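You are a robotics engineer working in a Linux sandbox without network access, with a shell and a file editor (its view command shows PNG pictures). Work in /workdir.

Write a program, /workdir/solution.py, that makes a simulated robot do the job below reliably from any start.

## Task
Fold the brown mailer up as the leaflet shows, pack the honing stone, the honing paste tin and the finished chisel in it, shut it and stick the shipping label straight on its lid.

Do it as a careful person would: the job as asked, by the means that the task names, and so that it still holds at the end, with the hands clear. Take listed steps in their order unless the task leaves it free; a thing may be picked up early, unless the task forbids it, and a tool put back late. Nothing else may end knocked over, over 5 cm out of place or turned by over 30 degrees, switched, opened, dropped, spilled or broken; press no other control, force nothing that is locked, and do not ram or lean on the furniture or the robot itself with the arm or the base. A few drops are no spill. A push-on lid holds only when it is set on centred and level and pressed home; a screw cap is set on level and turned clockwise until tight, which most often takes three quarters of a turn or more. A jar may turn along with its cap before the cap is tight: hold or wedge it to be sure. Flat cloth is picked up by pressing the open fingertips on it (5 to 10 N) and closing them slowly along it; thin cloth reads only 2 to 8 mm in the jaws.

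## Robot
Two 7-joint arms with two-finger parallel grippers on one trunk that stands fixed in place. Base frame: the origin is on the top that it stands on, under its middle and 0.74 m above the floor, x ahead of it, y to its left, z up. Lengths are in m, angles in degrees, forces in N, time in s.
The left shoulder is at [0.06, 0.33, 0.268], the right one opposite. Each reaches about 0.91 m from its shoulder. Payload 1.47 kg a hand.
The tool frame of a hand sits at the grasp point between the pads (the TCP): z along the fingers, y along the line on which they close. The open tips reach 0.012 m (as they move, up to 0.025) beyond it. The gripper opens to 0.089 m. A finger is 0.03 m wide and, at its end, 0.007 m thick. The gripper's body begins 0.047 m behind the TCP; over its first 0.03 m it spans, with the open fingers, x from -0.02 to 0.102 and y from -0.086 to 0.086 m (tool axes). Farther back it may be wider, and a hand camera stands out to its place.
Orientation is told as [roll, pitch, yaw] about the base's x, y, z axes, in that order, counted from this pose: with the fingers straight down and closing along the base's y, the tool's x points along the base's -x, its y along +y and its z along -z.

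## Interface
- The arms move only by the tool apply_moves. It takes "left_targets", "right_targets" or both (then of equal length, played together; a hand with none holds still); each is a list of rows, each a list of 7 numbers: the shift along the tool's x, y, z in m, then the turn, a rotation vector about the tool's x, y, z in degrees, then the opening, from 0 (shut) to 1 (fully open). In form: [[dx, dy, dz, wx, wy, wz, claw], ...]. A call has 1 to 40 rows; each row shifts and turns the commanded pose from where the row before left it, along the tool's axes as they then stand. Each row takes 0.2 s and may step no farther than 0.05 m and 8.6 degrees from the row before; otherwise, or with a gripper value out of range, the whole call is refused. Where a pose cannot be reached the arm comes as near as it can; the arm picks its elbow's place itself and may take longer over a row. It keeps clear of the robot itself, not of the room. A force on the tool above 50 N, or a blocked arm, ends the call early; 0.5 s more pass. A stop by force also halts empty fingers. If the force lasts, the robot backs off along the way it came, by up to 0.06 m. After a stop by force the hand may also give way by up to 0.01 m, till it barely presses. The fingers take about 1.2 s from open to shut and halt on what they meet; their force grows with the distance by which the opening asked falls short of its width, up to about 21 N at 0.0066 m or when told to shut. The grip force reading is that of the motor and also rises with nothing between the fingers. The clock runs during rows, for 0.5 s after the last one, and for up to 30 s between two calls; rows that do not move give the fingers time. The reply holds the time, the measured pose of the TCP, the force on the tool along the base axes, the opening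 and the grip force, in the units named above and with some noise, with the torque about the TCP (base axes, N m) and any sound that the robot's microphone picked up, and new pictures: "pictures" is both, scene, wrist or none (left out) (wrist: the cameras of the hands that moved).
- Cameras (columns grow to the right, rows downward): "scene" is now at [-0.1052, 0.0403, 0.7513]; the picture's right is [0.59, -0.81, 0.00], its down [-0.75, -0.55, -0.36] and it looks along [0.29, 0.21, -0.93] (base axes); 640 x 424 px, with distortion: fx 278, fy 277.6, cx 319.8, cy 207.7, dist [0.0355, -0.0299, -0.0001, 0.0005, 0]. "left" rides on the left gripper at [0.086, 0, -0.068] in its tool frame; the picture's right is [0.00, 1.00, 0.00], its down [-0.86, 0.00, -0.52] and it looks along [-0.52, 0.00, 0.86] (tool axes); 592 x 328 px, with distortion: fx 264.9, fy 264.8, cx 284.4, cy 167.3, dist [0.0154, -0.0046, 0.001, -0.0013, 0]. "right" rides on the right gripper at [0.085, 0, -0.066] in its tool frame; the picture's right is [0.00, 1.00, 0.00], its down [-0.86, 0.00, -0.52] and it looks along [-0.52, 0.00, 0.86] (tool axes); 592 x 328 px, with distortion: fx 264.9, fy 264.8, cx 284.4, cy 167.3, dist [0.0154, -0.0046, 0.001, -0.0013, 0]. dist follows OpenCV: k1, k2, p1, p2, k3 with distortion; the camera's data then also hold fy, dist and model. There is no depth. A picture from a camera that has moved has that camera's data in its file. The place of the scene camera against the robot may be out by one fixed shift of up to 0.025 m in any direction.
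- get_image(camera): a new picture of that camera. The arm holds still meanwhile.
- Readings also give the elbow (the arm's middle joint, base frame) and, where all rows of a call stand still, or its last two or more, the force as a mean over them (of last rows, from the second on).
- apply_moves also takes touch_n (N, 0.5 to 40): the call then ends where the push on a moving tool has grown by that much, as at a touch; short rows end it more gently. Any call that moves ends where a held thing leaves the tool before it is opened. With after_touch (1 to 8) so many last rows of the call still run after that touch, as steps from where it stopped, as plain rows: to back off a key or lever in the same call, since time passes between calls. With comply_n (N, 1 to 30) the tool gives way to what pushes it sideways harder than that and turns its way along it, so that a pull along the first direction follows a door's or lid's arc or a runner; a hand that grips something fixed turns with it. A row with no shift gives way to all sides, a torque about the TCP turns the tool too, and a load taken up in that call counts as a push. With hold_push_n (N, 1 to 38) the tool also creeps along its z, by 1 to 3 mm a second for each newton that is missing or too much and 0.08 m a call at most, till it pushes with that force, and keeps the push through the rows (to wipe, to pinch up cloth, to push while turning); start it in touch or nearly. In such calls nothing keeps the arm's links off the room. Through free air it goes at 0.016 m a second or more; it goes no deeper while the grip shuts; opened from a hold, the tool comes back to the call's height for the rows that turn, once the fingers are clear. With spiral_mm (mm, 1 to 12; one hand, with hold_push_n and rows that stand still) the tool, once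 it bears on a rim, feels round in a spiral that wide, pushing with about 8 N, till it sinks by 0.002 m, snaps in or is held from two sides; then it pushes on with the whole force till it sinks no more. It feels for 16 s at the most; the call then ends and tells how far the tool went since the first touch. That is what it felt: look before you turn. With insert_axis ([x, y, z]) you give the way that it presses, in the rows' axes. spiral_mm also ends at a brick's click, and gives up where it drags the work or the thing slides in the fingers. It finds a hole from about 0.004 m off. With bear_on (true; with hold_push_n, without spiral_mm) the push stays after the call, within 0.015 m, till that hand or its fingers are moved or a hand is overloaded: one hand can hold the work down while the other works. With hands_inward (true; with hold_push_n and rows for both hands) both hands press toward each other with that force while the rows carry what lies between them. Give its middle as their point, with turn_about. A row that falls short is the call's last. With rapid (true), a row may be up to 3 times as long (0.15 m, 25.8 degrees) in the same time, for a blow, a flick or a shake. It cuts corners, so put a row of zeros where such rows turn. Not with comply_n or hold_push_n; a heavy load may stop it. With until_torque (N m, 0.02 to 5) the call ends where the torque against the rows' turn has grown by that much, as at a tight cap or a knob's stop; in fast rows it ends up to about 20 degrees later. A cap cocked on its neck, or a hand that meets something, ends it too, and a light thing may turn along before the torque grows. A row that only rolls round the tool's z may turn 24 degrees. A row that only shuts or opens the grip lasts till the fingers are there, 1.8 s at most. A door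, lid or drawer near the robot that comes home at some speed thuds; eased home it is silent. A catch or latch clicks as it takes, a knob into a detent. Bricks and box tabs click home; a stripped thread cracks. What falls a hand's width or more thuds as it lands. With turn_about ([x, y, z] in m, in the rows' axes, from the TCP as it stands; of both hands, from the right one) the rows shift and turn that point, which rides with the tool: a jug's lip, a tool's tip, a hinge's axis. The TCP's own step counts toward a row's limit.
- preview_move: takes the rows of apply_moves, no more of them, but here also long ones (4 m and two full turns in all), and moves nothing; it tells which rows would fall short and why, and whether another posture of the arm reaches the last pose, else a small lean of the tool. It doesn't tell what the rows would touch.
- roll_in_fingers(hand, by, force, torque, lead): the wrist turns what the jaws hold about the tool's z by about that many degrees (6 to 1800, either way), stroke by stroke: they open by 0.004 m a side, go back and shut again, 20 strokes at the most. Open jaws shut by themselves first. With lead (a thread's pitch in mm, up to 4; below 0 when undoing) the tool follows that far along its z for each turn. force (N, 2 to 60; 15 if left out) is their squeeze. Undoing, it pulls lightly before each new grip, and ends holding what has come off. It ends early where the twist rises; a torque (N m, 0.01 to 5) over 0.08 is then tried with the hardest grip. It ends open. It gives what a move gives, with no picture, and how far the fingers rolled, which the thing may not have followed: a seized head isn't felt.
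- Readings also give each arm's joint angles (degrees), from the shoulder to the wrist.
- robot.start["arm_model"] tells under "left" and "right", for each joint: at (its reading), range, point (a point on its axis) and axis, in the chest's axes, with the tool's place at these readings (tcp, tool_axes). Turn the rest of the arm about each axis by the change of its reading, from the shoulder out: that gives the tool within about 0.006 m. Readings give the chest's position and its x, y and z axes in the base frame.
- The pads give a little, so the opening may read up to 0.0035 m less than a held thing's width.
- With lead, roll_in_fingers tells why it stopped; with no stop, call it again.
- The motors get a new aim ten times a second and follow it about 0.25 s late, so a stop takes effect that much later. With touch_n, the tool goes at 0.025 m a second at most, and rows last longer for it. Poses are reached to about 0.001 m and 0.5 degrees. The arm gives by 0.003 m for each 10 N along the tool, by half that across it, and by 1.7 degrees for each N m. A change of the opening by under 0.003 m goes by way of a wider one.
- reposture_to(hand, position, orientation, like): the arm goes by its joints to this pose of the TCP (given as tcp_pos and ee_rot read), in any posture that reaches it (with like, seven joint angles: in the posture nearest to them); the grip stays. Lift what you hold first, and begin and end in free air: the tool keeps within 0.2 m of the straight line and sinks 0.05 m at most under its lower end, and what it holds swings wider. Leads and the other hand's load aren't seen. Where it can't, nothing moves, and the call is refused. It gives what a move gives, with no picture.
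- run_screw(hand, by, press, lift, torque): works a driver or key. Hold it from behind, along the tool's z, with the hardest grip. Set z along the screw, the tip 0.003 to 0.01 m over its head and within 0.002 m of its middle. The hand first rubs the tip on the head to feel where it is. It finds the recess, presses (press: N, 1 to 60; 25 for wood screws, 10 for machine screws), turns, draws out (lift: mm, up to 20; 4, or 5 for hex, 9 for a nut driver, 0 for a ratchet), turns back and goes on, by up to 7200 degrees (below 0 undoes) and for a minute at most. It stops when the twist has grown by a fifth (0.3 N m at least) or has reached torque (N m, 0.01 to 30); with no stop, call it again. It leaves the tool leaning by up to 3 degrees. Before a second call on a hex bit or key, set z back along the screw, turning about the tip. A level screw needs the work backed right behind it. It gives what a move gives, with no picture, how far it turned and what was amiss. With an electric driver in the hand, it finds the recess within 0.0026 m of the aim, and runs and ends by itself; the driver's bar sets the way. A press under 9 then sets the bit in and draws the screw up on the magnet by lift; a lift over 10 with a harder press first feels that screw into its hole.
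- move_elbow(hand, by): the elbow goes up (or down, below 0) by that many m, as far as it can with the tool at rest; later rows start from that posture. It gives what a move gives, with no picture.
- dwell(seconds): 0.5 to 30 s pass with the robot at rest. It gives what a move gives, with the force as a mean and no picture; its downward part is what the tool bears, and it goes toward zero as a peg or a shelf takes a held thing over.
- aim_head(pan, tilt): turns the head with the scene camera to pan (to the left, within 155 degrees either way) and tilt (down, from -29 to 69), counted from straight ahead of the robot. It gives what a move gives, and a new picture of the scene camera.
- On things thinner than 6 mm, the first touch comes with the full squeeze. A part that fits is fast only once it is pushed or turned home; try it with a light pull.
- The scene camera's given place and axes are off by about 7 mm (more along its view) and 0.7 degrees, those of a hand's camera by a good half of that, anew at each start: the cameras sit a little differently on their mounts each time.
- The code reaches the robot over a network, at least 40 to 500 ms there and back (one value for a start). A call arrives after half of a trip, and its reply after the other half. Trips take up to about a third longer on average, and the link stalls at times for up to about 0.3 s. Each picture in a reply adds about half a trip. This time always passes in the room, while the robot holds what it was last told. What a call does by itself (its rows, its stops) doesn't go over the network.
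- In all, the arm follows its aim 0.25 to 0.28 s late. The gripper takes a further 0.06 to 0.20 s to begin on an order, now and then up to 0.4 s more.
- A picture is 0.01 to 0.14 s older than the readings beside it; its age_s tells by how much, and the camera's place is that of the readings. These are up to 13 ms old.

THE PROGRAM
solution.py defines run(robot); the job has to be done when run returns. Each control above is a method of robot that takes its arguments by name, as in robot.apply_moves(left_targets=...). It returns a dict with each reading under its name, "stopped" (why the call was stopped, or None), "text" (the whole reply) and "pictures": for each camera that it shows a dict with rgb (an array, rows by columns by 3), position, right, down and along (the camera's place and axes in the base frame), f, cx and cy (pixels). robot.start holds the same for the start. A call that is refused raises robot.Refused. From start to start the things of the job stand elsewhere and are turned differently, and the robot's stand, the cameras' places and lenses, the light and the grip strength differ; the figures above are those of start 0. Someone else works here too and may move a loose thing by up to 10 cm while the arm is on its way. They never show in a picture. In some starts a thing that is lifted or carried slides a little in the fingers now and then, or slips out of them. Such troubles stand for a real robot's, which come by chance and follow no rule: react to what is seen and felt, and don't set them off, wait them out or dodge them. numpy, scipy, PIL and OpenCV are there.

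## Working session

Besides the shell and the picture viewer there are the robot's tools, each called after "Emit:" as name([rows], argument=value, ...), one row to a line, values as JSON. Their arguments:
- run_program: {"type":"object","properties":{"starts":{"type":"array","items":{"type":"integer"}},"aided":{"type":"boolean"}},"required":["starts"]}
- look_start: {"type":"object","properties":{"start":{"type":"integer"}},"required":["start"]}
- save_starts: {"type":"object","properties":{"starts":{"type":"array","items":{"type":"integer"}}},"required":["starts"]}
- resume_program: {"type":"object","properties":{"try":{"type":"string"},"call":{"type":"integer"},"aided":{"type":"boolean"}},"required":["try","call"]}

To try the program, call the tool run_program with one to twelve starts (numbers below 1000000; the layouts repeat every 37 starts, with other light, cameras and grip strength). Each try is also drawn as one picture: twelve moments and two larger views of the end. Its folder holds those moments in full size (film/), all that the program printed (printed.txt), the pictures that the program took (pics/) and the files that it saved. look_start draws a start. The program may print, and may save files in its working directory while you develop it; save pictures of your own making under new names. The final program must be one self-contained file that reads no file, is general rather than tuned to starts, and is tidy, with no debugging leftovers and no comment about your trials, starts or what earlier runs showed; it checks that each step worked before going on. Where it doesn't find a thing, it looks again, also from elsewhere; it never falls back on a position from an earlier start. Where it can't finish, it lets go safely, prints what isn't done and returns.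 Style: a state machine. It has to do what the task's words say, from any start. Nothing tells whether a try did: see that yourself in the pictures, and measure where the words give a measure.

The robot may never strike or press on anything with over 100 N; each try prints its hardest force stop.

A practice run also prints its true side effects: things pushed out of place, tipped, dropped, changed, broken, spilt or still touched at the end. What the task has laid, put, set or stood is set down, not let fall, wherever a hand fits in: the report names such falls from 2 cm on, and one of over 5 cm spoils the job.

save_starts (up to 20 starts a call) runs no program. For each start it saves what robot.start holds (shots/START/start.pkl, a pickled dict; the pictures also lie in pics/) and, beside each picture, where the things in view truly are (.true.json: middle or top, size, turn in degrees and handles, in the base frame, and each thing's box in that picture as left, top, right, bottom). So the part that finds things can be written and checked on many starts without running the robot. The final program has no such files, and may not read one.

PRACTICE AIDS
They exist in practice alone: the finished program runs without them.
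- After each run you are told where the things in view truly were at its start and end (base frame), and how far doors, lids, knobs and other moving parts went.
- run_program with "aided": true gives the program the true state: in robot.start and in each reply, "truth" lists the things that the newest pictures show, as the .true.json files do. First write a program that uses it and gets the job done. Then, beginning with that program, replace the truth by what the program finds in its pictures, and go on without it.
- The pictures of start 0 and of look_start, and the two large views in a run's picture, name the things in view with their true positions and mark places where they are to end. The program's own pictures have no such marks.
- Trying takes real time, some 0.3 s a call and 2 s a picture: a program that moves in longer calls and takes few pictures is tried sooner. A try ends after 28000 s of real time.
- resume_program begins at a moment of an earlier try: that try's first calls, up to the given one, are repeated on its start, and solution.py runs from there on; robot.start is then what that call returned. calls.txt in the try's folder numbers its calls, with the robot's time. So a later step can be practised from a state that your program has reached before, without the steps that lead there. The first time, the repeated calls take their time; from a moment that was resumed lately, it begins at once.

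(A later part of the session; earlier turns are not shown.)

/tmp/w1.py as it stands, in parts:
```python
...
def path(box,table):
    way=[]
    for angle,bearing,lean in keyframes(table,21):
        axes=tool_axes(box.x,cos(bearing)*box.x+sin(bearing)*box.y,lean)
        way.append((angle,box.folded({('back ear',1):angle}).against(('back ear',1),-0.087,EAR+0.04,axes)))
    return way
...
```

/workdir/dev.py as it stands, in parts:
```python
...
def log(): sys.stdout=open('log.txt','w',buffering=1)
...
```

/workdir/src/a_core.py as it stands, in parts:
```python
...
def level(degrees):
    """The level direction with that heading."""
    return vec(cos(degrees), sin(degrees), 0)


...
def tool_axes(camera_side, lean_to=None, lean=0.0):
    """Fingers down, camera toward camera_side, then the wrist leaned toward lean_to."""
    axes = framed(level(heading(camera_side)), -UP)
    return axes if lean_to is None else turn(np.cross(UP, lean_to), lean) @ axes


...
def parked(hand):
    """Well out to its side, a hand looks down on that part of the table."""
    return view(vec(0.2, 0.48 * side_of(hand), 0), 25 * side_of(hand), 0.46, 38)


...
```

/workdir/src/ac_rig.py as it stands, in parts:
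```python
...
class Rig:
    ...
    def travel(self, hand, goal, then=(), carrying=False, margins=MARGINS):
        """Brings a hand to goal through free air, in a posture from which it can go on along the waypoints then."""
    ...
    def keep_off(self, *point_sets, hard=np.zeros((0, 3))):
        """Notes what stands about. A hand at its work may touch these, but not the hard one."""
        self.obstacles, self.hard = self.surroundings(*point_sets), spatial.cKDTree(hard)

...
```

```bash
cd /workdir; cat src/a_core.py src/d_handling.py src/k_job.py
```

```text
import contextlib
import re

import cv2
import numpy as np
from scipy import ndimage, optimize, spatial
from scipy.spatial.transform import Rotation

HANDS = ("left", "right")
EX, EY, UP = np.eye(3)
SPAN = 0.089                        # full opening of a gripper
HOME_AXES = np.diag([-1.0, 1.0, -1.0])
SHOULDER = {"left": np.array([0.06, 0.33, 0.268]), "right": np.array([0.06, -0.33, 0.268])}
STILL = [(None,)]                   # a waypoint that stays where it is


class Failed(Exception):
    """A step could not be done, or its check showed that it did not work."""


class NoWay(Failed):
    """No free way was found for a hand."""


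# ---------------------------------------------------------------- geometry

def vec(*values):
    return np.array(values, float)


def unit(v):
    return np.asarray(v, float) / np.linalg.norm(v)


def turn(axis, degrees):
    return Rotation.from_rotvec(np.radians(degrees) * unit(axis)).as_matrix()


def sin(degrees):
    return np.sin(np.radians(degrees))


def cos(degrees):
    return np.cos(np.radians(degrees))


def heading(v):
    return float(np.degrees(np.arctan2(v[1], v[0])))


def wrap(degrees, period=360.0):
    return (degrees + period / 2) % period - period / 2


def angle_between(a, b):
    return np.degrees(Rotation.from_matrix(a.T @ b).magnitude())


def keyframes(table, count):
    """Evenly spaced rows between the rows of a table."""
    table = np.array(table, float)
    at = np.linspace(0, len(table) - 1, count)
    return np.stack([np.interp(at, np.arange(len(table)), column) for column in table.T], 1)


def level(degrees):
    """The level direction with that heading."""
    return vec(cos(degrees), sin(degrees), 0)


def framed(x, z):
    return np.stack([x, np.cross(z, x), z], 1)


def tool_axes(camera_side, lean_to=None, lean=0.0):
    """Fingers down, camera toward camera_side, then the wrist leaned toward lean_to."""
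    axes = framed(level(heading(camera_side)), -UP)
    return axes if lean_to is None else turn(np.cross(UP, lean_to), lean) @ axes


def tip_reach(grip):
    """How far the fingertips stand beyond the TCP at this opening."""
    return np.interp(grip, [0, .12, .25, .38, .5, .62, .75, .88, 1],
                     [24.3, 24.9, 25.1, 24.8, 23.8, 22.1, 19.6, 16.2, 12.3]) / 1000


def tip_offset(axes, grip, side=None):
    """From the TCP to midway between the tips, or to the pad's end of the finger that lies toward side."""
    across = 0.0 if side is None else np.sign(axes[:, 1] @ side) * grip * SPAN / 2
    return axes @ vec(0, across, tip_reach(grip))


def tip_at(point, axes, grip, side=None):
    """The waypoint that puts that tip at point."""
    return point - tip_offset(axes, grip, side), axes, grip


def moved(waypoint, by):
    return waypoint[0] + by, *waypoint[1:]


def backed(waypoint, by):
    """That waypoint, drawn back along the fingers."""
    return moved(waypoint, -by * waypoint[1][:, 2])


def turned(waypoint, pivot, rotation):
    return pivot + rotation @ (waypoint[0] - pivot), rotation @ waypoint[1], *waypoint[2:]


def view(target, bearing, distance, slant):
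    """The waypoint at which a hand's camera looks at target from that bearing, slant degrees off the vertical."""
    axes = tool_axes(level(bearing), level(bearing), slant - 31)
    eye = target + distance * (sin(slant) * level(bearing) + cos(slant) * UP)
    return eye - axes @ vec(0.086, 0, -0.068), axes, None


def parked(hand):
    """Well out to its side, a hand looks down on that part of the table."""
    return view(vec(0.2, 0.48 * side_of(hand), 0), 25 * side_of(hand), 0.46, 38)


def hand_points(grip):
    """Points on the fingers and the body of a hand, in its tool frame."""
    half, reach = grip * SPAN * 500, tip_reach(grip) * 1000
    finger = [(x, half + y, s) for x in (-15, -5, 5, 15) for y in (0, 6) for s in range(0, 39, 2)]
    back = [(half + 13, s) for s in range(8, 49, 2)] + [(half + 13 + 3.5 * k, 48 + k) for k in range(1, 11)]
    finger += [(x, y, s) for x in (-7, 7) for y, s in back + [(half + 48, 65), (half + 48, 72)]]
    points = [(x, side * y, reach - s) for x, y, s in finger for side in (1, -1)]
    for xs, y, zs in (((-28, 37), 52, (-46, -156)), ((-55, -30), 18, (-81, -118)), ((72, 115), 20, (-64, -101))):
        points += [(x, across, z) for x in np.linspace(*xs, 4) for across in np.linspace(-y, y, 5) for z in np.linspace(*zs, 6)]
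    return np.array(points) / 1000


def other(hand):
    return "right" if hand == "left" else "left"


def side_of(hand):
    return 1 if hand == "left" else -1


def near_hand(side):
    """The hand on that side of the mailer."""
    return "left" if side > 0 else "right"


# ---------------------------------------------------------------- holding and letting go

class Handling:
    """Keeps track of what each hand is at, so that it can always get away."""

    def engage(self, hand, kind, opening=None, back=0.06):
        self.busy.pop(hand, None)
        self.busy[hand] = (kind, opening, back)

    def holds(self, hand, kind):
        return hand in self.busy and self.busy[hand][0] == kind

    def let_go(self, *hands):
        for hand in hands:
            if hand in self.busy:
                _, opening, back = self.busy.pop(hand)
                if opening is not None:
                    self.rig.set_grip(hand, opening)
                self.rig.load[hand] = np.zeros((0, 3))
                self.rig.withdraw(hand, back)

    def stand_by(self, *hands):
        """Takes hands out of the way, to where their cameras watch the mailer."""
        for hand in hands:
            self.let_go(hand)
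            if not self.places:
                self.go(hand, parked(hand))
                continue
            centre = self.box.centre
            post = view(vec(max(centre[0], 0.3) - 0.02, centre[1], 0.1), 52 * side_of(hand), 0.39, 52)
            if np.linalg.norm(post[0] - self.rig.aim[hand][0]) > 0.04:
                try:
                    self.note_obstacles()
                    self.rig.travel(hand, post)
                except NoWay:
                    self.go(hand, parked(hand))

    def go(self, hand, waypoint, then=(), carrying=False):
        """Takes a hand through free air; the other one makes way if it must and can."""
        self.note_obstacles()
        with contextlib.suppress(NoWay):
            return self.rig.travel(hand, waypoint, then, carrying)
        if other(hand) not in self.busy:
            with contextlib.suppress(NoWay):
                self.rig.travel(other(hand), parked(other(hand)))
                return self.rig.travel(hand, waypoint, then, carrying)
        return self.rig.travel(hand, waypoint, then, carrying, TIGHT_MARGINS)

    def reach(self, hand, kind, way, opening=None, back=0.06):
        """Brings a hand to the start of the way on which it is to work on something."""
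        self.let_go(hand)
        self.go(hand, way[0], way[1:])
        self.engage(hand, kind, opening, back)

    def grasp(self, hand, kind, way, opening=0.3):
        """Takes hold of the card at the start of that way, coming along the fingers."""
        self.reach(hand, kind, [backed(way[0], 0.04), *way], opening, 0.07)
        if self.rig.move(hand, way[:1], touch_n=9):
            raise Failed("a finger landed on the " + kind)
        self.rig.set_grip(hand, 0)
        if self.rig.width(hand) < 0.0015:
            raise Failed("the " + kind + " was not caught")

    def hold_down(self, hand, kind, waypoint, force, bias=0.0):
        if not self.holds(hand, kind):
            self.reach(hand, kind, [moved(waypoint, 0.018 * UP), waypoint], back=0.05)
            self.rig.press(hand, force, bias)

    def carry(self, hand, goal):
        """Slides the mailer over the table to goal, by the grip that this hand has on it."""
        way = carrying_path(self.rig.aim[hand], self.box, goal)
        self.rig.move(hand, [moved(pose, 0.0025 * UP) for pose in way] + way[-1:], step=0.02, swing=4)
        self.box = self.box.moved(goal.centre, goal.facing)
        self.look()

    def astray(self, stage, strict=False):
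        """Whether the mailer is off the place where that stage of the work has room; a second try is strict."""
        goal, slack = self.places[stage][0], 0.35 if strict or self.try_number > 1 else 1
        return np.linalg.norm(goal.centre - self.box.centre) > 0.02 * slack or abs(goal.facing - self.box.facing) > 5 * slack

    def bring(self, stage, side=None):
        """Sees that the mailer stands at the place for that stage; with side, that hand ends holding its front wall."""
        goal, box = self.places[stage][0], self.box
        if side is None and not self.astray(stage):
            return
        grips = [hand for hand in HANDS if self.holds(hand, "front wall") or (side is None and self.holds(hand, "side wall"))]
        hand = near_hand(side) if side else grips[0] if grips else min(HANDS, key=lambda hand: self.awkwardness(
            hand, carrying_path(holding(box, side_of(hand), 89), box, goal), self.rig.surroundings(self.feeder_points()), 0.02)[0].max())
        if hand not in grips:
            if not self.holds(other(hand), "flat side"):
                self.stand_by(other(hand))
            self.let_go(hand)
            box = self.look()
            self.grasp(hand, "front wall", carrying_path(holding(box, side_of(hand), box.folds["front"], 0.4), box, goal), 0.4)
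        self.stand_by(other(hand))
        if hand not in grips:
            self.look()
        if self.astray(stage):
            self.carry(hand, goal)


# ---------------------------------------------------------------- the job

MOST_TRIES = 4                      # at any one step


class Job(Handling, Seeing, Room, Folding, Packing, Labelling):
    """A state machine: what is seen and felt of the mailer and the things decides the next step."""

    def __init__(self, robot):
        self.rig = Rig(robot)
        self.box = self.label = self.feeder = self.taken = self.options = None
        self.latched = set()                # sides whose tabs were heard to click home
        self.table = vec(0.5, -0.8, 0.8)    # its front edge, right end and left end
        self.items, self.packed = {}, {}    # things on the table; places of those in the tray
        self.busy, self.cameras, self.places, self.zones, self.settled, self.tries = {}, {}, {}, {}, {}, {}
        self.costs = {}  #DEBUG
        self.label_state, self.try_number = "on its feeder", 1

    def begin(self, name):
        pass

    def stages_left(self):
        """The stages from the one that is due on. What is folded tells how far the work has come."""
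        folds, stages = self.box.folds, list(STAGES)
        ears = np.array([[folds[name, side] >= EAR_SET for name in ("front ear", "back ear")] for side in SIDES])
        if all(self.is_rolled(side) for side in SIDES):
            done = [True] * 6 + [folds["wing", 1] >= WING_SET, folds["wing", -1] >= WING_SET, folds["tuck"] >= 38]
        elif any(self.is_rolled(side) for side in SIDES):
            done = [True] * 5
        else:
            done = [*(ears.any() | (vec(folds["back"], folds["front"], folds["back"]) > (12, 78, 45))), *ears.all(1)]
        return stages[-1:] if folds["lid"] >= 80 else stages[(done + [False]).index(False):]

    def next_step(self):
        """The step that is due, with its arguments, or None when the job is done."""
        if not self.places:
            return (self.survey,)
        if self.box.tipped:
            return (self.right_mailer,)
        for name in ITEMS:
            if name not in self.items and name not in self.packed:
                return self.search, name
        folds, stages = self.box.folds, self.stages_left()
        if len(stages) > 1 and not any(self.holds(hand, "side wall") for hand in HANDS):
            name = self.in_the_way(stages)
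            if name:
                return self.shift_aside, name
        stage = stages[0]
        if stage == "lift":
            return (self.raise_front_wall if folds["front"] < 35 else self.start_back_wall,)
        if stage in ("front", "back"):
            return (self.crease_front_wall if stage == "front" else self.raise_back_wall,)
        if stage == "sides":
            first = self.places[stage][1]
            return self.fold_side, -first if self.is_rolled(first) else first
        if stage == "tuck":
            return (self.fold_tuck,)
        if stage[0] == "ears":
            return self.fold_ears, stage[1]
        if stage[0] == "wing":
            loose = [side for side in SIDES if side not in self.latched and ("seat_side", side) not in self.tries]
            return (self.seat_side, loose[0]) if loose else (self.fold_wing, stage[1])
        if folds["lid"] < 80 and self.label_state != "in hand":
            for name in ITEMS:
                if name not in self.packed:
                    blocked = name == CHISEL and self.packed[STONE][0] > -0.034 and self.tries.get(("push_stone_back",), 0) < 2
                    return (self.push_stone_back,) if blocked else (self.pack, name)
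            return (self.shut,)
        step = {"on its feeder": self.take_label, "in hand": self.lay_label, "laid": self.press_label}.get(self.label_state)
        return step and (step,)

    def run(self):
        while step := self.next_step():
            name = (step[0].__name__, *step[1:])
            self.try_number = self.tries[name] = self.tries.get(name, 0) + 1
            if self.try_number > MOST_TRIES:
                print("gave up at the step:", *name)
                break
            self.begin(name)
            if trouble := self.attempt(*step):
                self.recover(trouble)
        if self.label_state == "in hand":
            self.attempt(self.return_label)
        self.free_hands()
        for part in self.undone():
            print("not done:", part)

    def attempt(self, action, *arguments):
        """Gives the trouble that ended the action, if there was any."""
        try:
            action(*arguments)
        except (Failed, self.rig.robot.Refused) as trouble:
            print("trouble:", trouble)
            for hand in HANDS:
                self.rig.resync(hand)
            return trouble
        return None

    def free_hands(self):
        """Each hand lets go, the one that holds the work last, and gets out of the way."""
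        for hand in list(reversed(self.busy)):
            if self.busy[hand][0] in ITEMS:
                self.attempt(self.put_back, hand)
            self.attempt(self.let_go, hand)
        for hand in [hand for hand in HANDS if self.attempt(self.stand_by, hand)]:
            self.attempt(self.stand_by, hand)

    def recover(self, trouble):
        self.free_hands()
        if self.places and self.attempt(self.observe, {}):
            self.attempt(self.search_mailer)
        if self.places and isinstance(trouble, NoWay):
            self.change_place()

    def undone(self):
        """What the task asks for and is not so."""
        if not self.places:
            return ["everything"]
        done = {"folding the mailer up": len(self.stages_left()) == 1}
        done |= {"packing the " + name: name in self.packed for name in ITEMS}
        done |= {"shutting the lid": self.box.folds["lid"] >= 80, "sticking the label on": self.label_state == "pressed",
                 "getting the label straight": self.label_state != "pressed" or abs(self.label[1] - self.box.facing) < 8}
        return [part for part in done if not done[part]]


def run(robot):
    Job(robot).run()
```

```bash
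cd /workdir; cat src/f_room.py; cat tools/st.py; cat solution.py
```

```text
# ---------------------------------------------------------------- finding room on the table

def stage_poses(stage, side, label_side):
    """For a mailer at the origin: the mailer, the points of it that must be on the table, and the most
    telling moments of that stage, each with the waypoints of one hand or both."""
    own, far, flat = near_hand(side), near_hand(-side), Mailer((0, 0), 0)
    if stage == "lift":
        moments = [{own: on_flat_lid(flat, side), far: base_lifted(flat, -side, tilt)} for tilt in (0, 90)]
        return flat.folded({"front": 65}), [(-0.04, 0.1), (-0.04, -0.1)], moments + [{far: on_front_wall(flat, -side, 102)}]
    if stage in ("front", "back"):
        box, ahead = flat.folded(STARTED), 0.018 if stage == "front" else -0.01
        poses = front_path(box, side)[::16] if stage == "front" else back_path(box, side)[::8]
        feet = [(0.018, 0.19 * side), (ahead, 0.08 * side), (-0.02, 0)]
        return box, feet, [{own: on_flat_side(flat, side), far: pose} for pose in poses]
    if stage == "sides":
        box = flat.folded(EARS_IN)
        moments = [{far: on_back_ear(box, -side, 50, 0.33)}]
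        moments += [{far: on_back_ear(box, -side, 84), own: pose} for pose in
                    lid_back_path(box.folded({"back": 84}), side)[::4] + [under_side(box, side)] + side_path(box, side)[18::18]]
        moments += [{own: on_side_wall(box, side), far: pose} for pose in [under_side(box, -side)] + side_path(box, -side)[18::18]]
        return box, [(0.02, 0.1), (0.02, -0.1)], moments
    if stage in ("tuck", ("wing", side)):
        box = flat.folded(TRAY)
        poses = [on_tuck(box, side, -6, 0), on_tuck(box, side, -52, 104)] if stage == "tuck" else [
            on_wing(box, side, 0, 0), on_wing(box, side, 6, 125), *pinch_path(box.folded({"lid": -1, ("wing", side): 62}), side)[::13]]
        return box, [(0.035, -0.105 * side), (0.01, 0.105 * side)], [{far: on_side_top(box, -side), own: pose} for pose in poses]
    if stage == "finish":
        box = flat.folded(OPEN)
        way, stop = lowering_path(box, side), backstop(box, -side, 0.02)
        moments = [{own: way[0]}, {own: way[-1], far: moved(stop, 0.15 * UP)}]
        moments += [{own: pose, far: stop} for pose in (way[-1], on_lid(box, side, 0, 12, 0.65))]
        moments += [{near_hand(label_side): pose, near_hand(-label_side): on_laid_label(box, -label_side)}
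                    for pose in (laying_path(box, label_side)[-1], off_label(box, label_side))]
        return box, [(0.05, 0.06), (0.05, -0.06)], moments
    box = flat.folded(WALLS_UP)
    back, front = ear_path(box, -1, side), ear_path(box, 1, side)
    moments = [{far: holding(box, -side, 89), own: pose} for pose in [backed(back[0], 0.05), *back[::7], *front[::21]]]
    return box, [(0.03, 0)], moments


BLANK_STAGES = {"lift": SIDES, "front": SIDES, "back": SIDES, ("ears", 1): (1,), ("ears", -1): (-1,), "sides": SIDES}
STAGES = BLANK_STAGES | {("wing", 1): (1,), ("wing", -1): (-1,), "tuck": SIDES, "finish": SIDES}
SWAPS = {"front": 0.3, "back": 0.15}        # the cost of changing hands before these stages


def moving_costs(stage, first, second):
    """Of sliding the mailer between these poses before that stage; least where a hand holds it anyway."""
    distances = np.linalg.norm((second - first) * vec(1, 1, 0.002), axis=-1)
    return 0.5 * distances + (distances > 0.001) * (0.3 if stage == "back" else 0.02 if stage in BLANK_STAGES else 0.15)


def costs_to_come(poses, costs):
    """For each stage and pose: the least that the stages after it will cost."""
    later, rest = {}, 0
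    for stage in reversed(STAGES):
        later[stage], total = rest, costs[stage] + rest
        total = np.minimum(total, total.min(0) + SWAPS[stage]) if stage in SWAPS else total.min(0)
        rest = (total[..., None, :] + moving_costs(stage, poses[:, None], poses)).min(-1)
    return later


def overlaps(points, poses, others):
    """At which of its poses a thing with these points comes close to the others, as seen from above."""
    return spatial.cKDTree(points[:, :2]).query(seen_from(others, poses)[..., :2], distance_upper_bound=0.02)[0].min(1) < 0.02


class Room:
    """Works out where on the table each stage of the work is done, and where things can wait."""

    def feeder_points(self, front=0.05):
        """Points on the feeder, as far ahead as front: the label reaches beyond its body."""
        centre, facing = self.feeder
        top = spread(np.array([(front, 0.06), (front, -0.06), (-0.095, -0.06), (-0.095, 0.06)]), 0.015)
        return np.vstack([np.c_[top, np.full(len(top), z)] for z in (0, -0.035, -0.07)]) @ turn(UP, facing).T + centre

    def standing_points(self):
        points = self.box.points()
        return points[points[:, 2] > 0.01]

    def note_obstacles(self):
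        if self.places:
            self.rig.keep_off(self.box.points(), self.feeder_points(), *(item.points() for item in self.items.values()),
                              hard=self.feeder_points(0.017))
        else:
            self.rig.keep_off([(x, y, 0.09) for x in np.arange(0, 0.5, 0.04) for y in np.arange(-0.8, 0.8, 0.04)])

    def awkwardness(self, hand, waypoints, about, margin, swivel=0):
        """A cost for each waypoint, which is nought where the arm is at ease and has room; and the arm's balls."""
        arm = self.rig.arms[hand]
        joints, off = arm.natural(np.array([pose[0] for pose in waypoints]), np.array([pose[1] for pose in waypoints]), swivel)
        centres, radii = balls = arm.balls(joints, waypoints[0][2])
        gaps = (about.query(centres[:, :-UPPER_ARM_BALLS], distance_upper_bound=0.1)[0] - radii[:-UPPER_ARM_BALLS]).min(1)
        ease, wrist, elbow = arm.ease(joints, balls, self.rig.edge), np.degrees(joints[:, 5]), np.degrees(joints[:, 3])
        costs = 10 * (off > 0.003) + 3 * np.maximum(0, 0.06 - ease) + 40 * np.maximum(0, 0.012 - ease) + 40 * np.maximum(0, margin - gaps)
        return costs + 0.01 * np.maximum(0, 15 - wrist) + np.interp(elbow, (15, 45, 70), (1.5, 0.1, 0)), balls

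    def rate(self, stage, side, poses):
        """For each pose of the mailer: how awkward that stage would be there, and the points that it takes up
        just above the table."""
        box, feet, moments = stage_poses(stage, side, self.label_side)
        about, card = self.rig.surroundings(self.feeder_points()), box.points(0.03)
        turns = Rotation.from_euler("z", poses[:, 2:], degrees=True).as_matrix()
        costs = 40 * np.maximum(0, placed(np.c_[feet, np.zeros(len(feet))], poses)[..., 0].max(1) - self.table[0])
        costs += 40 * np.maximum(0, 0.015 - self.feeder_tree.query(placed(card, poses), distance_upper_bound=0.1)[0].min(1))
        costs += 40 * np.maximum(0, np.where(card[:, 2] < 0.05, 0.012, -0.005) - trunk_gap(placed(card, poses))).max(1)
        low, worst = [card[card[:, 2] < 0.035]], np.zeros(len(poses))
        for moment in moments:
            balls = []
            for hand, (place, axes, grip) in moment.items():
                cost, hull = self.awkwardness(hand, [(at[0], rotation @ axes, grip) for at, rotation in zip(placed(place[None], poses), turns)],
                                              about, 0.015)
                worst, fingers = np.maximum(worst, cost), place + hand_points(grip)[::7] @ axes.T
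                balls.append(hull)
                low.append(fingers[fingers[:, 2] < 0.035])
            if len(balls) == 2:
                links = [balls_gap((a[0][:, HAND_BALLS + 3:], a[1][HAND_BALLS + 3:]), b) for a, b in (balls, balls[::-1])]
                worst = np.maximum(worst, 30 * np.maximum(0, 0.003 - balls_gap(*balls)) + 8 * np.maximum(0, 0.05 - np.min(links, 0)))
        return costs + worst, np.vstack(low)

    def plan_places(self):
        """Picks the hand that takes the label, a place and a side for each stage, and the hands for the front wall."""
        fixed, self.feeder_tree = self.rig.surroundings(), spatial.cKDTree(self.feeder_points())
        reaching = {side: self.awkwardness(near_hand(side), [on_label(self.label, side, 5, 0, 0.2, out) for out in (0, 0.05)], fixed, 0.01)
                    for side in SIDES}
        self.label_side = min(SIDES, key=lambda side: reaching[side][0].max() - 0.05 * side)
        starts = {side: min((self.rate_start(side, lean), lean) for lean in (0, 8, 14, 20, 26)) for side in SIDES}
        ahead = min(self.table[0] - 0.03, 0.39)
        poses = np.array([(x, y, facing) for x in {0.365, *np.minimum(ahead + vec(0.05, 0.025, 0, -0.025, -0.05, -0.08), 0.39)}
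                          for y in np.arange(-0.24, 0.25, 0.04) if self.table[1] + 0.15 < y < self.table[2] - 0.15
                          for facing in range(-30, 31, 10)])
        costs, lows = {}, {}
        for stage, sides in STAGES.items():
            rated, lows[stage] = zip(*(self.rate(stage, side, poses) for side in sides))
            costs[stage] = np.array(rated) + 0.001 * np.abs(poses[:, 2])
        costs["lift"] += [[starts[-side][0]] for side in SIDES]
        centres, radii = reaching[self.label_side][1]
        shut = spatial.cKDTree(Mailer((0, 0), 0, SHUT).points(0.03))
        gaps = shut.query(seen_from(np.vstack(centres), poses), distance_upper_bound=0.1)[0] - np.tile(radii, 2)
        costs["finish"] += 30 * np.maximum(0, 0.02 - gaps.min(1))
        self.options = poses, costs, lows
        self.choose_places(list(STAGES))
        self.front_side = -self.places["lift"][1]
        self.base_lean = starts[self.front_side][1]

    def change_place(self):
        """Gives up the place of the stage that is due, as an arm has found no room there."""
        stages, (poses, costs, _) = self.stages_left(), self.options
        if not self.astray(stages[0], strict=True):
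            place, side = self.places[stages[0]]
            near = (np.abs(poses - (*place.centre[:2], place.facing)) < (0.03, 0.03, 5)).all(1)
            costs[stages[0]][STAGES[stages[0]].index(side), near] += 1
            self.choose_places(stages)

    def choose_places(self, stages):
        """Stage by stage, the pose that is best with the way to it, the items in its way and all that comes after."""
        poses, costs, lows = self.options
        blank, last = Mailer((0, 0), 0, {"front": 65}).points(0.04), vec(*self.box.centre[:2], self.box.facing)
        items, later = [item.points()[:, :2] @ np.eye(2, 3) for item in self.items.values()], costs_to_come(poses, costs)
        for stage in stages:
            sides = STAGES[stage]
            moving, ways = blank if stage in BLANK_STAGES else lows[stage][0], [last + (poses - last) * part for part in (0.33, 0.67)]
            narrow = min(0.015, self.feeder_tree.query(placed(blank, last[None]))[0].min() - 0.002)
            total = costs[stage] + moving_costs(stage, last, poses)
            total += 40 * np.maximum(0, narrow - np.min([
                self.feeder_tree.query(placed(moving, way), distance_upper_bound=0.02)[0].min(1) for way in ways], 0))
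            for item in items:
                swept = np.any([overlaps(moving, way, item) for way in ways], 0)
                total += [0.07 * (swept | overlaps(low, poses, item)) for low in lows[stage]]
            if stage in SWAPS:
                total += [[SWAPS[stage] * (side != self.places["front" if stage == "back" else "lift"][1])] for side in sides]
            side, best = np.unravel_index((total + later[stage]).argmin(), total.shape)
            self.costs[stage] = total[side, best]  #DEBUG
            last = poses[best]
            self.places[stage] = Mailer(last[:2], last[2]), sides[side]
            self.zones[stage] = np.vstack([placed(lows[stage][side], last[None])[0], *(placed(moving, way[[best]])[0] for way in ways)])[:, :2]
            items = [item for item in items if spatial.distance.cdist(item[:, :2], self.zones[stage]).min() >= 0.02]

    def rate_start(self, side, lean):
        """How awkward it would be to raise the front wall with the hand of that side, the other leaning that much."""
        box, about = self.box, self.rig.surroundings(self.feeder_points())
        edge = tip_at(box.at(FRONT + 0.055, 0.028 * side, 0.04), tool_axes(box.x), 0)
        work, balls = self.awkwardness(near_hand(side), [edge, on_front_wall(box, side, 65)], about, 0.01)
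        hold, hull = self.awkwardness(near_hand(-side), [on_base(box, side, lean)], about, 0.01)
        return work.max() + hold[0] + 30 * max(0, 0.003 - balls_gap(balls, hull).min()) + 0.008 * lean

    def zone(self, stages):
        """What the mailer takes up now, and with the fingers in these stages."""
        front = self.box.folded({"front": 0}).at(FRONT + WALL + 0.02, np.linspace(-0.09, 0.09, 7)[:, None])
        return spatial.cKDTree(np.vstack([self.box.points()[:, :2], front[:, :2] if self.box.folds["front"] < 35 else np.zeros((0, 2)),
                                          *(self.zones[stage] for stage in stages)]))

    def in_the_way(self, stages):
        """The name of an item that lies in the way of these stages, or None."""
        zone = self.zone(stages)
        gaps = {name: zone.query(item.points()[:, :2])[0].min() for name, item in self.items.items()}
        return min(gaps, key=gaps.get) if min(gaps.values(), default=1) < 0.017 else None

    def depots(self, item):
        """Free places for an item: on the table, and clear of the work that is left and of everything else."""
        zone = self.zone(self.stages_left())
        rest = spatial.cKDTree(np.vstack([self.feeder_points()] + [thing.points() for thing in self.items.values() if thing.name != item.name])[:, :2])
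        poses = np.array([(x, y, facing) for x in np.arange(0.06, self.table[0], 0.025) for y in np.arange(self.table[1], self.table[2], 0.025)
                          for facing in range(0, 360, 45)])
        points = placed(Item(item.name, (0, 0, 0), 0).points(), poses)
        free = ((points[..., 0] < self.table[0] - 0.012) & (points[..., 1] > self.table[1] + 0.012) & (points[..., 1] < self.table[2] - 0.012)
                & (trunk_gap(points) > 0.02)).all(1)
        poses, points = poses[free], points[free, :, :2]
        room = np.minimum(zone.query(points, distance_upper_bound=0.1)[0].min(1) - 0.032, rest.query(points, distance_upper_bound=0.1)[0].min(1) - 0.04)
        poses = poses[room > 0]
        return [Item(item.name, (x, y, 0), facing) for x, y, facing in poses[::len(poses) // 300 + 1]]
"""state(run,n): a Job as it stood, without a robot"""
import sys;sys.path.insert(0,'/workdir')
from dev import *
class NoRobot:
    class Refused(Exception): pass
    n=0
def state(run,n):
    r=NoRobot();r.start={};return Checked.load(r,run,n)
import sys
sys.path.insert(0,'/workdir')
from dev import *
def run(robot): Checked.drive(robot)
```

```bash
cd /workdir; cat tools/body.py; cat dev.py | head -120
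```

```text
import sys;sys.path.insert(0,'/workdir')
from dev import *
for run in sys.argv[1:]:
  for d in sorted(glob.glob(f'runs/{run}*')):
    try: L=[l for l in open(d+'/log.txt') if "robot's body" in l]; R=pickle.load(open(d+'/rec.pkl','rb'))
    except Exception: continue
    if 'arm_model' not in R[0][2]: continue
    seen=set()
    for l in L:
        if l[0]!='#': continue
        n=int(l.split()[0][1:]);h='right' if 'right hand out' in l else 'left'
        # find by time and pos
        t=float(l.split()[1][:-1]);c=[r for r in R if abs(r[2].get('time_s',-9)-t)<.6 and h+'_joint angles' in r[2]]
        if not c: continue
        q=np.radians(c[-1][2][h+'_joint angles']);key=tuple((np.degrees(q)/8).round())
        if key in seen: continue
        seen.add(key);arm=Arm(h,R[0][2]);C,r=arm.balls(q[None],.3);C=C[0]
        g=spatial.cKDTree(TRUNK).query(C[:-6])[0]-r[:-6];k=g.argmin()
        own=np.linalg.norm(C[:16,None]-C[None,-9:],axis=2)-r[:16,None]-r[None,-9:]
        print(d[5:],n,h,np.degrees(q).round().astype(int),'trunk',k,g[k].round(3),C[k].round(2),'own',np.unravel_index(own.argmin(),own.shape),own.min().round(3),'wrist-sh',np.linalg.norm(C[16]-SHOULDER[h]).round(3))
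"""dev harness: loads src/*.py into one namespace, adds logging + truth"""
import sys, glob, time, pickle, os
for f in sorted(glob.glob('/workdir/src/*.py')): exec(compile(open(f).read(),f,'exec'),globals())
np.set_printoptions(precision=4,suppress=True,linewidth=220)
TRUTH={};REC=[]
class Spy:
    def __init__(s,robot):
        s._r=robot;REC.append(('start',{},{a:b for a,b in robot.start.items() if a not in('pictures','truth','text')}));s.start=robot.start;s.Refused=robot.Refused;s.n=0;s.take(robot.start);s.quiet=False
    def take(s,rep):
        for t in rep.get('truth') or []: TRUTH[t['name'].replace('brown mailer ','')]=t
    def __getattr__(s,name):
        f=getattr(s._r,name)
        def g(**k):
            s.n+=1;rep=f(**k);s.take(rep);REC.append((name,k,{a:b for a,b in rep.items() if a not in('pictures','truth','text')}));pickle.dump(REC,open('rec.pkl','wb'))
            fr=sys._getframe(1);names=[]
            while fr:
                if fr.f_code.co_name not in('call','play','together','move','shift','run','<lambda>','<module>','g') and ('/workdir' in fr.f_code.co_filename or 'solution' in fr.f_code.co_filename): names.append(f'{fr.f_code.co_name}:{fr.f_lineno}')
                fr=fr.f_back
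            hs=[h for h in HANDS if h+'_targets' in k or k.get('hand')==h or np.linalg.norm(rep.get(h+'_wrist_force',0))>2.5]
            extra=[l for l in rep['text'].split('\n') if not l.startswith(('left_','right_','time_s','chest','head','left joints','right joints','truth'))]
            ex=' | '.join(extra).replace("the force on the tool changed by as much as was asked; the commanded pose now lies on the row's line, as far along as the tool got",'touch')[:230]
            o=f"#{s.n} {rep.get('time_s',0):.0f}s {'<'.join(names[:2])} {name if name!='apply_moves' else ''}"
            for h in hs: o+=f" {h[0]}{np.round(np.array(rep[h+'_tcp_pos'])*1e3,1)} F={rep[h+'_wrist_force']} w={rep[h+'_gripper_width']*1e3:.1f}"+(f" T={rep[h+'_ft_torque']} q={np.round(rep[h+'_joint angles']).astype(int)}" if VERB[0] else '')+(f" ELBOW{rep[h+'_elbow'][2]:.2f}" if rep[h+'_elbow'][2]<0.3 else '')
            if rep.get('truth'):
                T=rep['truth'];o+=' '+str({SHORT(t['name']):t['now'] for t in T if 'now' in t and abs(t['now'])>0.9})+str([(t['centre'],t['yaw'],t['tilt']) for t in T if t['name']=='brown mailer'])
            print(o,ex);return rep
        return g
VERB=[0]
def SHORT(n): return n.replace('brown mailer ','').replace('right ','+').replace('left ','-').replace(' wall','')
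def log(): sys.stdout=open('log.txt','w',buffering=1)
def true_box():
    t=TRUTH['brown mailer'];R=turn(UP,t['yaw']-90);return vec(t['centre'][0],t['centre'][1],0),R[:,0],R[:,1]
def start_no(): return int(os.getcwd().split('start')[-1].split('_')[0].split('/')[0])
def ang(n): return TRUTH[n]['now']
TNAME={'front':'front wall','back':'back wall','lid':'lid','tuck':'tuck flap'}
for _s,_n in((1,'right'),(-1,'left')):
    for _k,_v in(('front ear','front ear'),('back ear','back ear'),('outer','outer wall'),('top','wall top'),('inner','inner wall'),('wing','lid wing')): TNAME[_k,_s]=_n+' '+_v
def true_mailer(things,old=None):
    T={t['name'].replace('brown mailer ',''):t for t in things}
    b=T.get('brown mailer')
    folds=dict(old.folds) if old else {}
    for k,v in TNAME.items():
        if v in T: folds[k]=T[v]['now']
    if b is None and old is None: return None
    x0=[*b['centre'][:2],b['yaw']-90] if b else [*old.centre[:2],old.facing]
    def res(p):
        m=Mailer(p[:2],p[2],folds);o=[(p[0]-x0[0])*(1 if b else .01),(p[1]-x0[1])*(1 if b else .01),(p[2]-x0[2])*(.001 if b else 1e-5)]
        for k,v in TNAME.items():
            if v in T:
                R,sh=m.frame(PANELS[k][0]);out=R@PANELS[k][2];d=vec(*T[v]['pivot'])-(R@PANELS[k][1]+sh)
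                if PANELS[k][0]=='base' or k[0] in('top','inner'): o+=list(d[:2])
                else: ax=np.cross(out,R[:,2]);o+=list((d-ax*(d@ax))[:2]*0.5)
        return o
    p=optimize.least_squares(res,x0,x_scale=[.001,.001,.3]).x
    return Mailer(p[:2],p[2],folds)
EDGE=[.405,.432,.48,.489,.426,.399,.372,.48,.354,.474,.489,.387,.435,.48,.381,.372,.435,.354,.399,.351,.411,.387,.381,.489,.432,.375,.36,.432,.369,.423,.441,.429,.351,.471,.432,.408,.42]
EDGE=[v+.006 for v in EDGE];EDGE[26]=.312
YMIN=[.72-.005*v for v in (226,255,277,213,232,305,305,228,242,274,265,262,226,305,305,228,305,232,270,320,300,320,230,305,305,305,232,262,222,305,262,222,305,228,228,262,228)]
def table_of(n): n%=37;return vec(EDGE[n],YMIN[n]+.01,YMIN[n]+1.2)
def item_of(t): return Item(t['name'],(t['centre'][0],t['centre'][1],max(0,t['centre'][2]-SIZES[t['name']][2]/2-.0005)),t['yaw'])
class Saving:
    def begin(s,name):
        n=s.rig.robot.n+getattr(s,'n0',0);print('STEP',name,'after call',n)
        d={k:v for k,v in s.__dict__.items() if k not in('rig','steps')};d['_rig']=(s.rig.aim,s.rig.grip,s.rig.loaded,s.rig.load,{k:v for k,v in s.rig.reply.items() if k!='pictures'})
        d['tries']={**s.tries,name:s.tries[name]-1};d['n0']=n
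        try: os.makedirs('states',exist_ok=True);pickle.dump(d,open(f'states/{n}.pkl','wb'))
        except Exception as e: print('nosave',e)
    @classmethod
    def load(c,robot,run,n):
        s=c.__new__(c);d=pickle.load(open(f'/workdir/runs/{run}/states/{n}.pkl','rb'));rg=d.pop('_rig');robot.start={**rg[4],**robot.start}
        s.latched=set();s.options=None;s.__dict__.update(d);s.rig=Rig(robot);s.rig.edge=s.table[0] if s.table is not None else .5;s.rig.aim,s.rig.grip,s.rig.loaded,s.rig.load=rg[:4]
        if s.box: s.note_obstacles()
        return s
def sn(n): return n if isinstance(n,str) else ('+' if n[1]>0 else '-')+''.join(w[0] for w in n[0].split())
def diff(box,true,lim=3):
    d=true.local(box.centre)*1e3
    return f'({d[0]:4.1f},{d[1]:4.1f},{box.facing-true.facing:4.1f}) '+' '.join(f'{sn(n)}:{box.folds[n]:.0f}/{true.folds[n]:.0f}' for n in NAMES[1:] if abs(box.folds[n]-true.folds[n])>lim)
class Checked(Saving,Job):
    """the real program; logs how far what it sees is from the truth, if there is any"""
    note=('survey',);things=()
    def snap(s,*names):
        P=[];s.things=[];s.group=getattr(s,'group',0)+1
        for c in names:
            P+=Job.snap(s,c);th=s.rig.reply.get('truth') or [];s.things+=th
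            SHOTS.append((s.rig.robot.n,c,{k:v for k,v in s.rig.reply.items() if k not in('pictures','truth','text')},th,s.note,s.group))
        pickle.dump(SHOTS,open('shots.pkl','wb'));return P
    def observe(s,expected):
        s.note=('look',s.box.centre,s.box.facing,s.box.folds,expected,dict(s.busy),dict(s.settled));t=time.process_time()
        try: return Job.observe(s,expected)
        finally:
            print('LOOK',s.group,f'{time.process_time()-t:.1f}s',diff(s.box,true_mailer(s.things,s.box),4) if s.things else np.r_[s.box.centre[:2],s.box.facing],{sn(n):round(s.box.folds[n]) for n in expected or {}},'TIPPED'*s.box.tipped);s.note=('other',)
    def spot(s,name,pictures,doubtful=False):
        old=s.items.get(name);ok=Job.spot(s,name,pictures,doubtful);t={t['name']:t for t in s.things}.get('shipping label' if name=='feeder' else name)
        if not doubtful or s.items.get(name) is not old:
            c,f=s.feeder if name=='feeder' and ok else (s.items[name].centre,s.items[name].facing) if name in s.items else (s.box.at(*s.packed[name]),0) if name in s.packed else (vec(0,0,0),0)
            print('SPOT',s.group,name,ok,'doubtful'*doubtful,'packed'*(name in s.packed),c.round(3),round(f),t and ('err',((c-t['centre'])*1e3).round(0),round(wrap(f-t['yaw']+90*(name=='feeder'),180)),t['tilt']))
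        return ok
    def slip(s,name,hand,place,rotation,pictures):
        r=Job.slip(s,name,hand,place,rotation,pictures);t={t['name']:t for t in s.things}.get('shipping label' if name=='label' else name);p,R=s.rig.pose(hand)
        print('SLIP',s.group,name,(r[0]*1e3).round(1),round(r[1],1),r[2],t and ('true',(((t['centre']-p)@R-place-(name!='label')*rotation@vec(0,0,t['size'][2]/2))*1e3).round(1),t['tilt'],t['yaw']));return r
    def spot_laid_label(s):
        ok=Job.spot_laid_label(s);t={t['name']:t for t in s.things}.get('shipping label')
        print('LABEL',ok,(s.box.local(s.label[0])*1e3).round(0),round(s.label[1]-s.box.facing,1),t and ('true',(s.box.local(vec(*t['centre']))*1e3).round(0),round(t['yaw']-90-s.box.facing),t['tilt'],t['foot_top_z']));return ok
    def plan_places(s):
        pickle.dump({k:c.__dict__ for k,c in s.cameras.items()},open('cams.pkl','wb'));print('TABLE',s.table,diff(s.box,true_mailer(s.things,s.box)) if s.things else '')
        pickle.dump((s.box.centre,s.box.facing,s.table,s.feeder,{k:(v.centre,v.facing) for k,v in s.items.items()}),open('layout.pkl','wb'))
        t=time.process_time();Job.plan_places(s);print('PLAN',round(time.process_time()-t,1),s.front_side,s.base_lean,s.label_side,plan_text(s))
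    def attempt(s,action,*a):
        def act(*a):
            try: action(*a)
            except Failed:
                import traceback;print('WHERE',[f'{f.name}:{f.lineno}' for f in traceback.extract_tb(sys.exc_info()[2])][1:],getattr(s.rig,'why',''));s.rig.why='';raise
        return Job.attempt(s,act,*a)
    @classmethod
    def drive(c,robot):
        log()
        if robot.start['time_s']>1:
            import json;run,n,*k=json.load(open('/workdir/resume.json'))[str(start_no())];print('RESUMED',run,n);j=c.load(Spy(robot),run,n);j.steps=k[0] if k else 999;j.run()
        else: c(Spy(robot)).run()
    def change_place(s):
```

```bash
cd /workdir; ls runs | tail -14; ls runs/075_start122; grep -n "robot's body" runs/075_start122/printed.txt | cut -c1-420 | head -12; grep -n "robot's body" runs/075_start73/printed.txt | cut -c1-420 | head -5
```

```text
074_start91
074_start99
075_start100
075_start106
075_start122
075_start136
075_start167
075_start40
075_start44
075_start47
075_start53
075_start64
075_start72
075_start73
calls.txt
cams.pkl
film.png
layout.pkl
log.txt
printed.txt
rec.pkl
shots.pkl
solution.py
states
```

```bash
cd /workdir; sed -n 120,160p dev.py; grep -n "robot's body" runs/075_start122/log.txt | sed 's/{.*}//' | cut -c1-460 | head -6; python tools/body.py 07 06 05 | tail -30
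```

```text
    def change_place(s):
        if s.options: Job.change_place(s);print('PLAN again',plan_text(s))
    def next_step(s):
        s.steps=getattr(s,'steps',999)-1
        return Job.next_step(s) if s.steps>=0 else None
    def run(s):
        try: Job.run(s)
        finally:
            L=open('log.txt').read().split('\n');sys.__stdout__.write(f"calls {s.rig.robot.n} cpu {time.process_time():.0f} "+' | '.join(l[:70] for l in L if l.startswith(('trouble','not done','gave up')))[:400]+'\n')
SHOTS=[]
def plan_text(s): return ' '.join(f"{k[:2] if isinstance(k,str) else k[0][0]}({v[0].centre[0]:.2f},{v[0].centre[1]:.2f},{v[0].facing:.0f},s{v[1]},{s.costs[k]:.2f})" for k,v in s.places.items())
for _c in (Mailer,Item,Rig,Arm,Camera): _c.__module__='dev'
570:#485 820s take:120<shift_aside:172  r[  96.  -227.4   75.6] F=[0.5, -0.2, -0.2] w=48.6 [([0.31, 0.163, 0.002], 91.0, 0)] right hand out of reach, approached as far as the arm can: row 1 (row 1: the arm would meet the robot's body; short by 0.009 m and 0.0 degrees) | stops so far: 1 | stopped in row 1 (right hand): the arm was blocked (arm near the r
572:trouble: a move ended early: stopped in row 1 (right hand): the arm was blocked (arm near the robot's body); the commanded pose is now the measured one
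582:#493 839s travel:165<go:44  r[ 110.9 -227.4   91.7] F=[0.0, 0.7, -0.3] w=48.6 [([0.31, 0.163, 0.002], 91.0, 0)] right hand out of reach, approached as far as the arm can: row 3 (row 3: the arm would meet the robot's body; short by 0.02 m and 0.0 degrees) | stops so far: 1
586:#497 844s travel:165<go:48  r[ 113.8 -228.8   95.7] F=[-0.3, 0.2, -0.8] w=48.6 [([0.31, 0.163, 0.002], 91.0, 0)] right hand out of reach, approached as far as the arm can: row 3 (row 3: the arm would meet the robot's body; short by 0.025 m and 0.0 degrees) | stops so far: 1
589:#500 848s travel:165<go:49  r[ 107.1 -226.4   86.7] F=[-0.1, -0.3, 0.4] w=48.6 [([0.31, 0.163, 0.002], 91.0, 0)] right hand out of reach, approached as far as the arm can: row 3 (row 3: the arm would meet the robot's body; short by 0.014 m and 0.0 degrees) | stops so far: 1
599:#509 869s take:120<shift_aside:172  l[  97.4 -226.4   65.5] F=[0.4, 0.0, 0.4] w=49.3 [([0.31, 0.163, 0.002], 91.0, 0)] left hand out of reach, approached as far as the arm can: row 1 (row 1: the arm would meet the robot's body; short by 0.008 m and 0.0 degrees) | stops so far: 1
071_start48 345 right [ 24 -52   9 177  88  50  50] trunk 17 -0.004 [ 0.14 -0.28  0.32] own (np.int64(15), np.int64(7)) 0.083 wrist-sh 0.157
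071_start48 368 right [ 35 -50   4 176  87  40  58] trunk 17 -0.0 [ 0.14 -0.27  0.32] own (np.int64(15), np.int64(7)) 0.077 wrist-sh 0.159
071_start54 360 right [ 29 -48   7 176  91  46  49] trunk 17 0.001 [ 0.14 -0.27  0.31] own (np.int64(15), np.int64(7)) 0.078 wrist-sh 0.158
071_start54 382 right [ 37 -46   8 176  90  39  56] trunk 18 -0.004 [ 0.09 -0.29  0.35] own (np.int64(15), np.int64(7)) 0.075 wrist-sh 0.157
071_start54 425 right [ 36 -45   7 176  90  40  55] trunk 18 -0.004 [ 0.1  -0.29  0.35] own (np.int64(15), np.int64(7)) 0.076 wrist-sh 0.159
071_start69 290 left [ 35 -45  10 176  91  42  54] trunk 18 -0.007 [0.09 0.29 0.35] own (np.int64(15), np.int64(6)) 0.078 wrist-sh 0.158
075_start122 485 right [  29  -22   -2  172   20   72 -165] trunk 7 0.006 [ 0.13 -0.28  0.11] own (np.int64(11), np.int64(6)) 0.012 wrist-sh 0.18
075_start122 493 right [  49  -25  -26  169   10   74 -157] trunk 7 0.016 [ 0.14 -0.28  0.12] own (np.int64(11), np.int64(6)) 0.029 wrist-sh 0.196
075_start122 509 left [  51   43   25   95   28   64 -125] trunk 7 0.008 [ 0.13 -0.27  0.1 ] own (np.int64(15), np.int64(0)) 0.299 wrist-sh 0.526
075_start122 558 left [  51   44   26   94   28   64 -125] trunk 7 0.009 [ 0.13 -0.28  0.09] own (np.int64(15), np.int64(0)) 0.299 wrist-sh 0.528
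075_start72 376 right [  -7  -20   22  173   39   69 -166] trunk 7 0.022 [ 0.14 -0.26  0.09] own (np.int64(11), np.int64(6)) 0.036 wrist-sh 0.176
075_start72 377 right [  -7  -20   22  173   39   69 -166] trunk 7 0.022 [ 0.14 -0.26  0.09] own (np.int64(11), np.int64(6)) 0.036 wrist-sh 0.176
075_start73 410 right [  39  -22   -1  173   22   71 -165] trunk 7 0.004 [ 0.11 -0.26  0.1 ] own (np.int64(11), np.int64(6)) 0.015 wrist-sh 0.177
075_start73 435 right [  40  -24   -2  172   20   74 -164] trunk 7 0.008 [ 0.11 -0.26  0.11] own (np.int64(11), np.int64(6)) 0.01 wrist-sh 0.18
075_start73 466 right [  38  -25   -2  170   19   77 -164] trunk 7 0.015 [ 0.12 -0.26  0.13] own (np.int64(11), np.int64(6)) 0.007 wrist-sh 0.191
075_start73 475 left [  56   29   26  111   25   47 -110] trunk 7 0.0 [ 0.1  -0.26  0.12] own (np.int64(15), np.int64(0)) 0.286 wrist-sh 0.469
075_start73 478 left [  56   27   26  113   26   47 -110] trunk 7 0.007 [ 0.09 -0.25  0.12] own (np.int64(15), np.int64(0)) 0.285 wrist-sh 0.461
069_start26 147 left [108 -12 -20 157  -8  36   8] trunk 3 -0.033 [0.04 0.   0.15] own (np.int64(10), np.int64(6)) 0.199 wrist-sh 0.258
```

```bash
cd /workdir; cat > solution.py <<'EOF'
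import sys
sys.path.insert(0,'/workdir')
from dev import *
def run(robot):
    log();rig=Rig(robot);out=[];rng=np.random.default_rng(1)
    def rows(hand,poses):
        p,R=rig.aim[hand];o=[]
        for g,A,c in poses:
            o.append([float(v) for v in (*(R.T@(g-p)),*np.degrees(Rotation.from_matrix(R.T@A).as_rotvec()),c)]);p,R=g,A
        return o
    rig.keep_off([(x, y, 0.09) for x in np.arange(0, 0.5, 0.04) for y in np.arange(-0.8, 0.8, 0.04)])
    rig.travel('right',parked('right'))
    rig.travel('left',(vec(.3,-.1,.2),tool_axes(EX),None))
    foot=vec(.06,-.33,0)
    for k in range(220):
        b=rng.uniform(10,85);cam=rng.uniform(-40,110);lean=rng.uniform(0,65);lt=rng.uniform(-10,70);g=rng.choice([0,.4,.55]);z=rng.choice([.02,.03,.05])
        A=tool_axes(level(cam),level(lt),lean)
        p1=foot+.2*level(b)+z*UP;p2=foot+.05*level(b)+z*UP
        try: r=robot.preview_move(left_targets=rows('left',[(vec(.26,-.18,.1),A,g),(p1,A,g),(p2,A,g)]))
        except robot.Refused as e: print('ref',e);continue
        if k<3: print(r.keys())
        t=' | '.join(l for l in r['text'].split('\n') if not l.startswith(('left_','right_','time_s','chest','head')))
        print(k,round(b),round(cam),round(lt),round(lean),g,z,t[:400]);out.append((p1,p2,A,g,t))
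    pickle.dump(out,open('probe.pkl','wb'))
EOF
```

```text
(no output)
```

Emit:
run_program(starts=[0])

```text
start 0: the program ran to its end; ended at 99 s after 222 calls; force stops 0; side effects: none; picture: runs/076_start0/film.png
truly, at the start (base frame, m): brown mailer middle [0.282, 0.136, 0.002], turned 109.0 degrees; honing stone middle [0.139, -0.143, 0.009], turned 106.0 degrees; brown mailer inside top [0.278, 0.135, 0.003], turned 109.0 degrees; honing paste tin middle [0.318, -0.183, 0.009], turned 69.0 degrees; finished chisel middle [0.225, -0.176, 0.01], turned -77.0 degrees; shipping label middle [0.156, 0.494, 0.075], turned 85.0 degrees; brown mailer left front ear middle [0.411, 0.041, 0.002], turned to -0.0 degrees (shut 90.0, open 0.0); brown mailer left inner wall middle [0.35, -0.061, 0.002], turned to 0.0 degrees (shut 90.0, open 0.0); brown mailer left wall top middle [0.338, -0.029, 0.002], turned to 0.0 degrees (shut 90.0, open 0.0); brown mailer left outer wall middle [0.327, 0.004, 0.002], turned to 0.0 degrees (shut 90.0, open 0.0); brown mailer right front ear middle [0.325, 0.291, 0.002], turned to -0.0 degrees (shut 90.0, open 0.0); brown mailer front wall middle [0.369, 0.167, 0.002], turned to 0.0 degrees (shut 90.0, open 0.0); brown mailer right outer wall middle [0.236, 0.269, 0.002], turned to 0.0 degrees (shut 90.0, open 0.0); brown mailer left back ear middle [0.238, -0.019, 0.002], turned to 0.0 degrees (shut 90.0, open 0.0); brown mailer right wall top middle [0.225, 0.302, 0.002], turned to 0.0 degrees (shut 90.0, open 0.0); brown mailer right inner wall middle [0.214, 0.334, 0.002], turned to 0.0 degrees (shut 90.0, open 0.0)
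truly, at the end (base frame, m): brown mailer middle [0.282, 0.136, 0.002], turned 109.0 degrees; honing stone middle [0.139, -0.143, 0.009], turned 106.0 degrees; brown mailer inside top [0.278, 0.135, 0.003], turned 109.0 degrees; honing paste tin middle [0.318, -0.183, 0.009], turned 69.0 degrees; finished chisel middle [0.225, -0.176, 0.01], turned -77.0 degrees; brown mailer left inner wall middle [0.35, -0.061, 0.002], turned to 0.0 degrees (shut 90.0, open 0.0); brown mailer left wall top middle [0.338, -0.029, 0.002], turned to 0.0 degrees (shut 90.0, open 0.0); brown mailer left back ear middle [0.238, -0.019, 0.002], turned to 0.0 degrees (shut 90.0, open 0.0); brown mailer left outer wall middle [0.327, 0.004, 0.002], turned to 0.0 degrees (shut 90.0, open 0.0); brown mailer left lid wing middle [0.145, -0.038, 0.002], turned to 0.0 degrees (shut 90.0, open 0.0); brown mailer left front ear middle [0.411, 0.041, 0.002], turned to -0.0 degrees (shut 90.0, open 0.0); brown mailer back wall middle [0.194, 0.106, 0.002], turned to -0.0 degrees (shut 90.0, open 0.0); brown mailer lid middle [0.107, 0.077, 0.002], turned to -0.0 degrees (shut 90.0, open 0.0); maple dowel middle [0.187, -0.622, 0.033], turned 90.0 degrees; brown mailer front wall middle [0.369, 0.167, 0.002], turned to 0.0 degrees (shut 90.0, open 0.0); maple dowel middle [0.187, -0.664, 0.033], turned 90.0 degrees
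truly, parts that move: brown mailer left front ear turns from 90 (shut) to 0 (open) degrees: -0 at the start, -0 to -0 on the way, -0 at the end; brown mailer left inner wall turns from 90 (shut) to 0 (open) degrees: 0 at the start, 0 to 0 on the way, 0 at the end; brown mailer left wall top turns from 90 (shut) to 0 (open) degrees: 0 at the start, 0 to 0 on the way, 0 at the end; brown mailer left outer wall turns from 90 (shut) to 0 (open) degrees: 0 at the start, 0 to 0 on the way, 0 at the end; brown mailer right front ear turns from 90 (shut) to 0 (open) degrees: -0 at the start, -0 to -0 on the way, -0 at the end; brown mailer front wall turns from 90 (shut) to 0 (open) degrees: 0 at the start, 0 to 0 on the way, 0 at the end; brown mailer right outer wall turns from 90 (shut) to 0 (open) degrees: 0 at the start, 0 to 0 on the way, 0 at the end; brown mailer left back ear turns from 90 (shut) to 0 (open) degrees: 0 at the start, 0 to 0 on the way, 0 at the end
```

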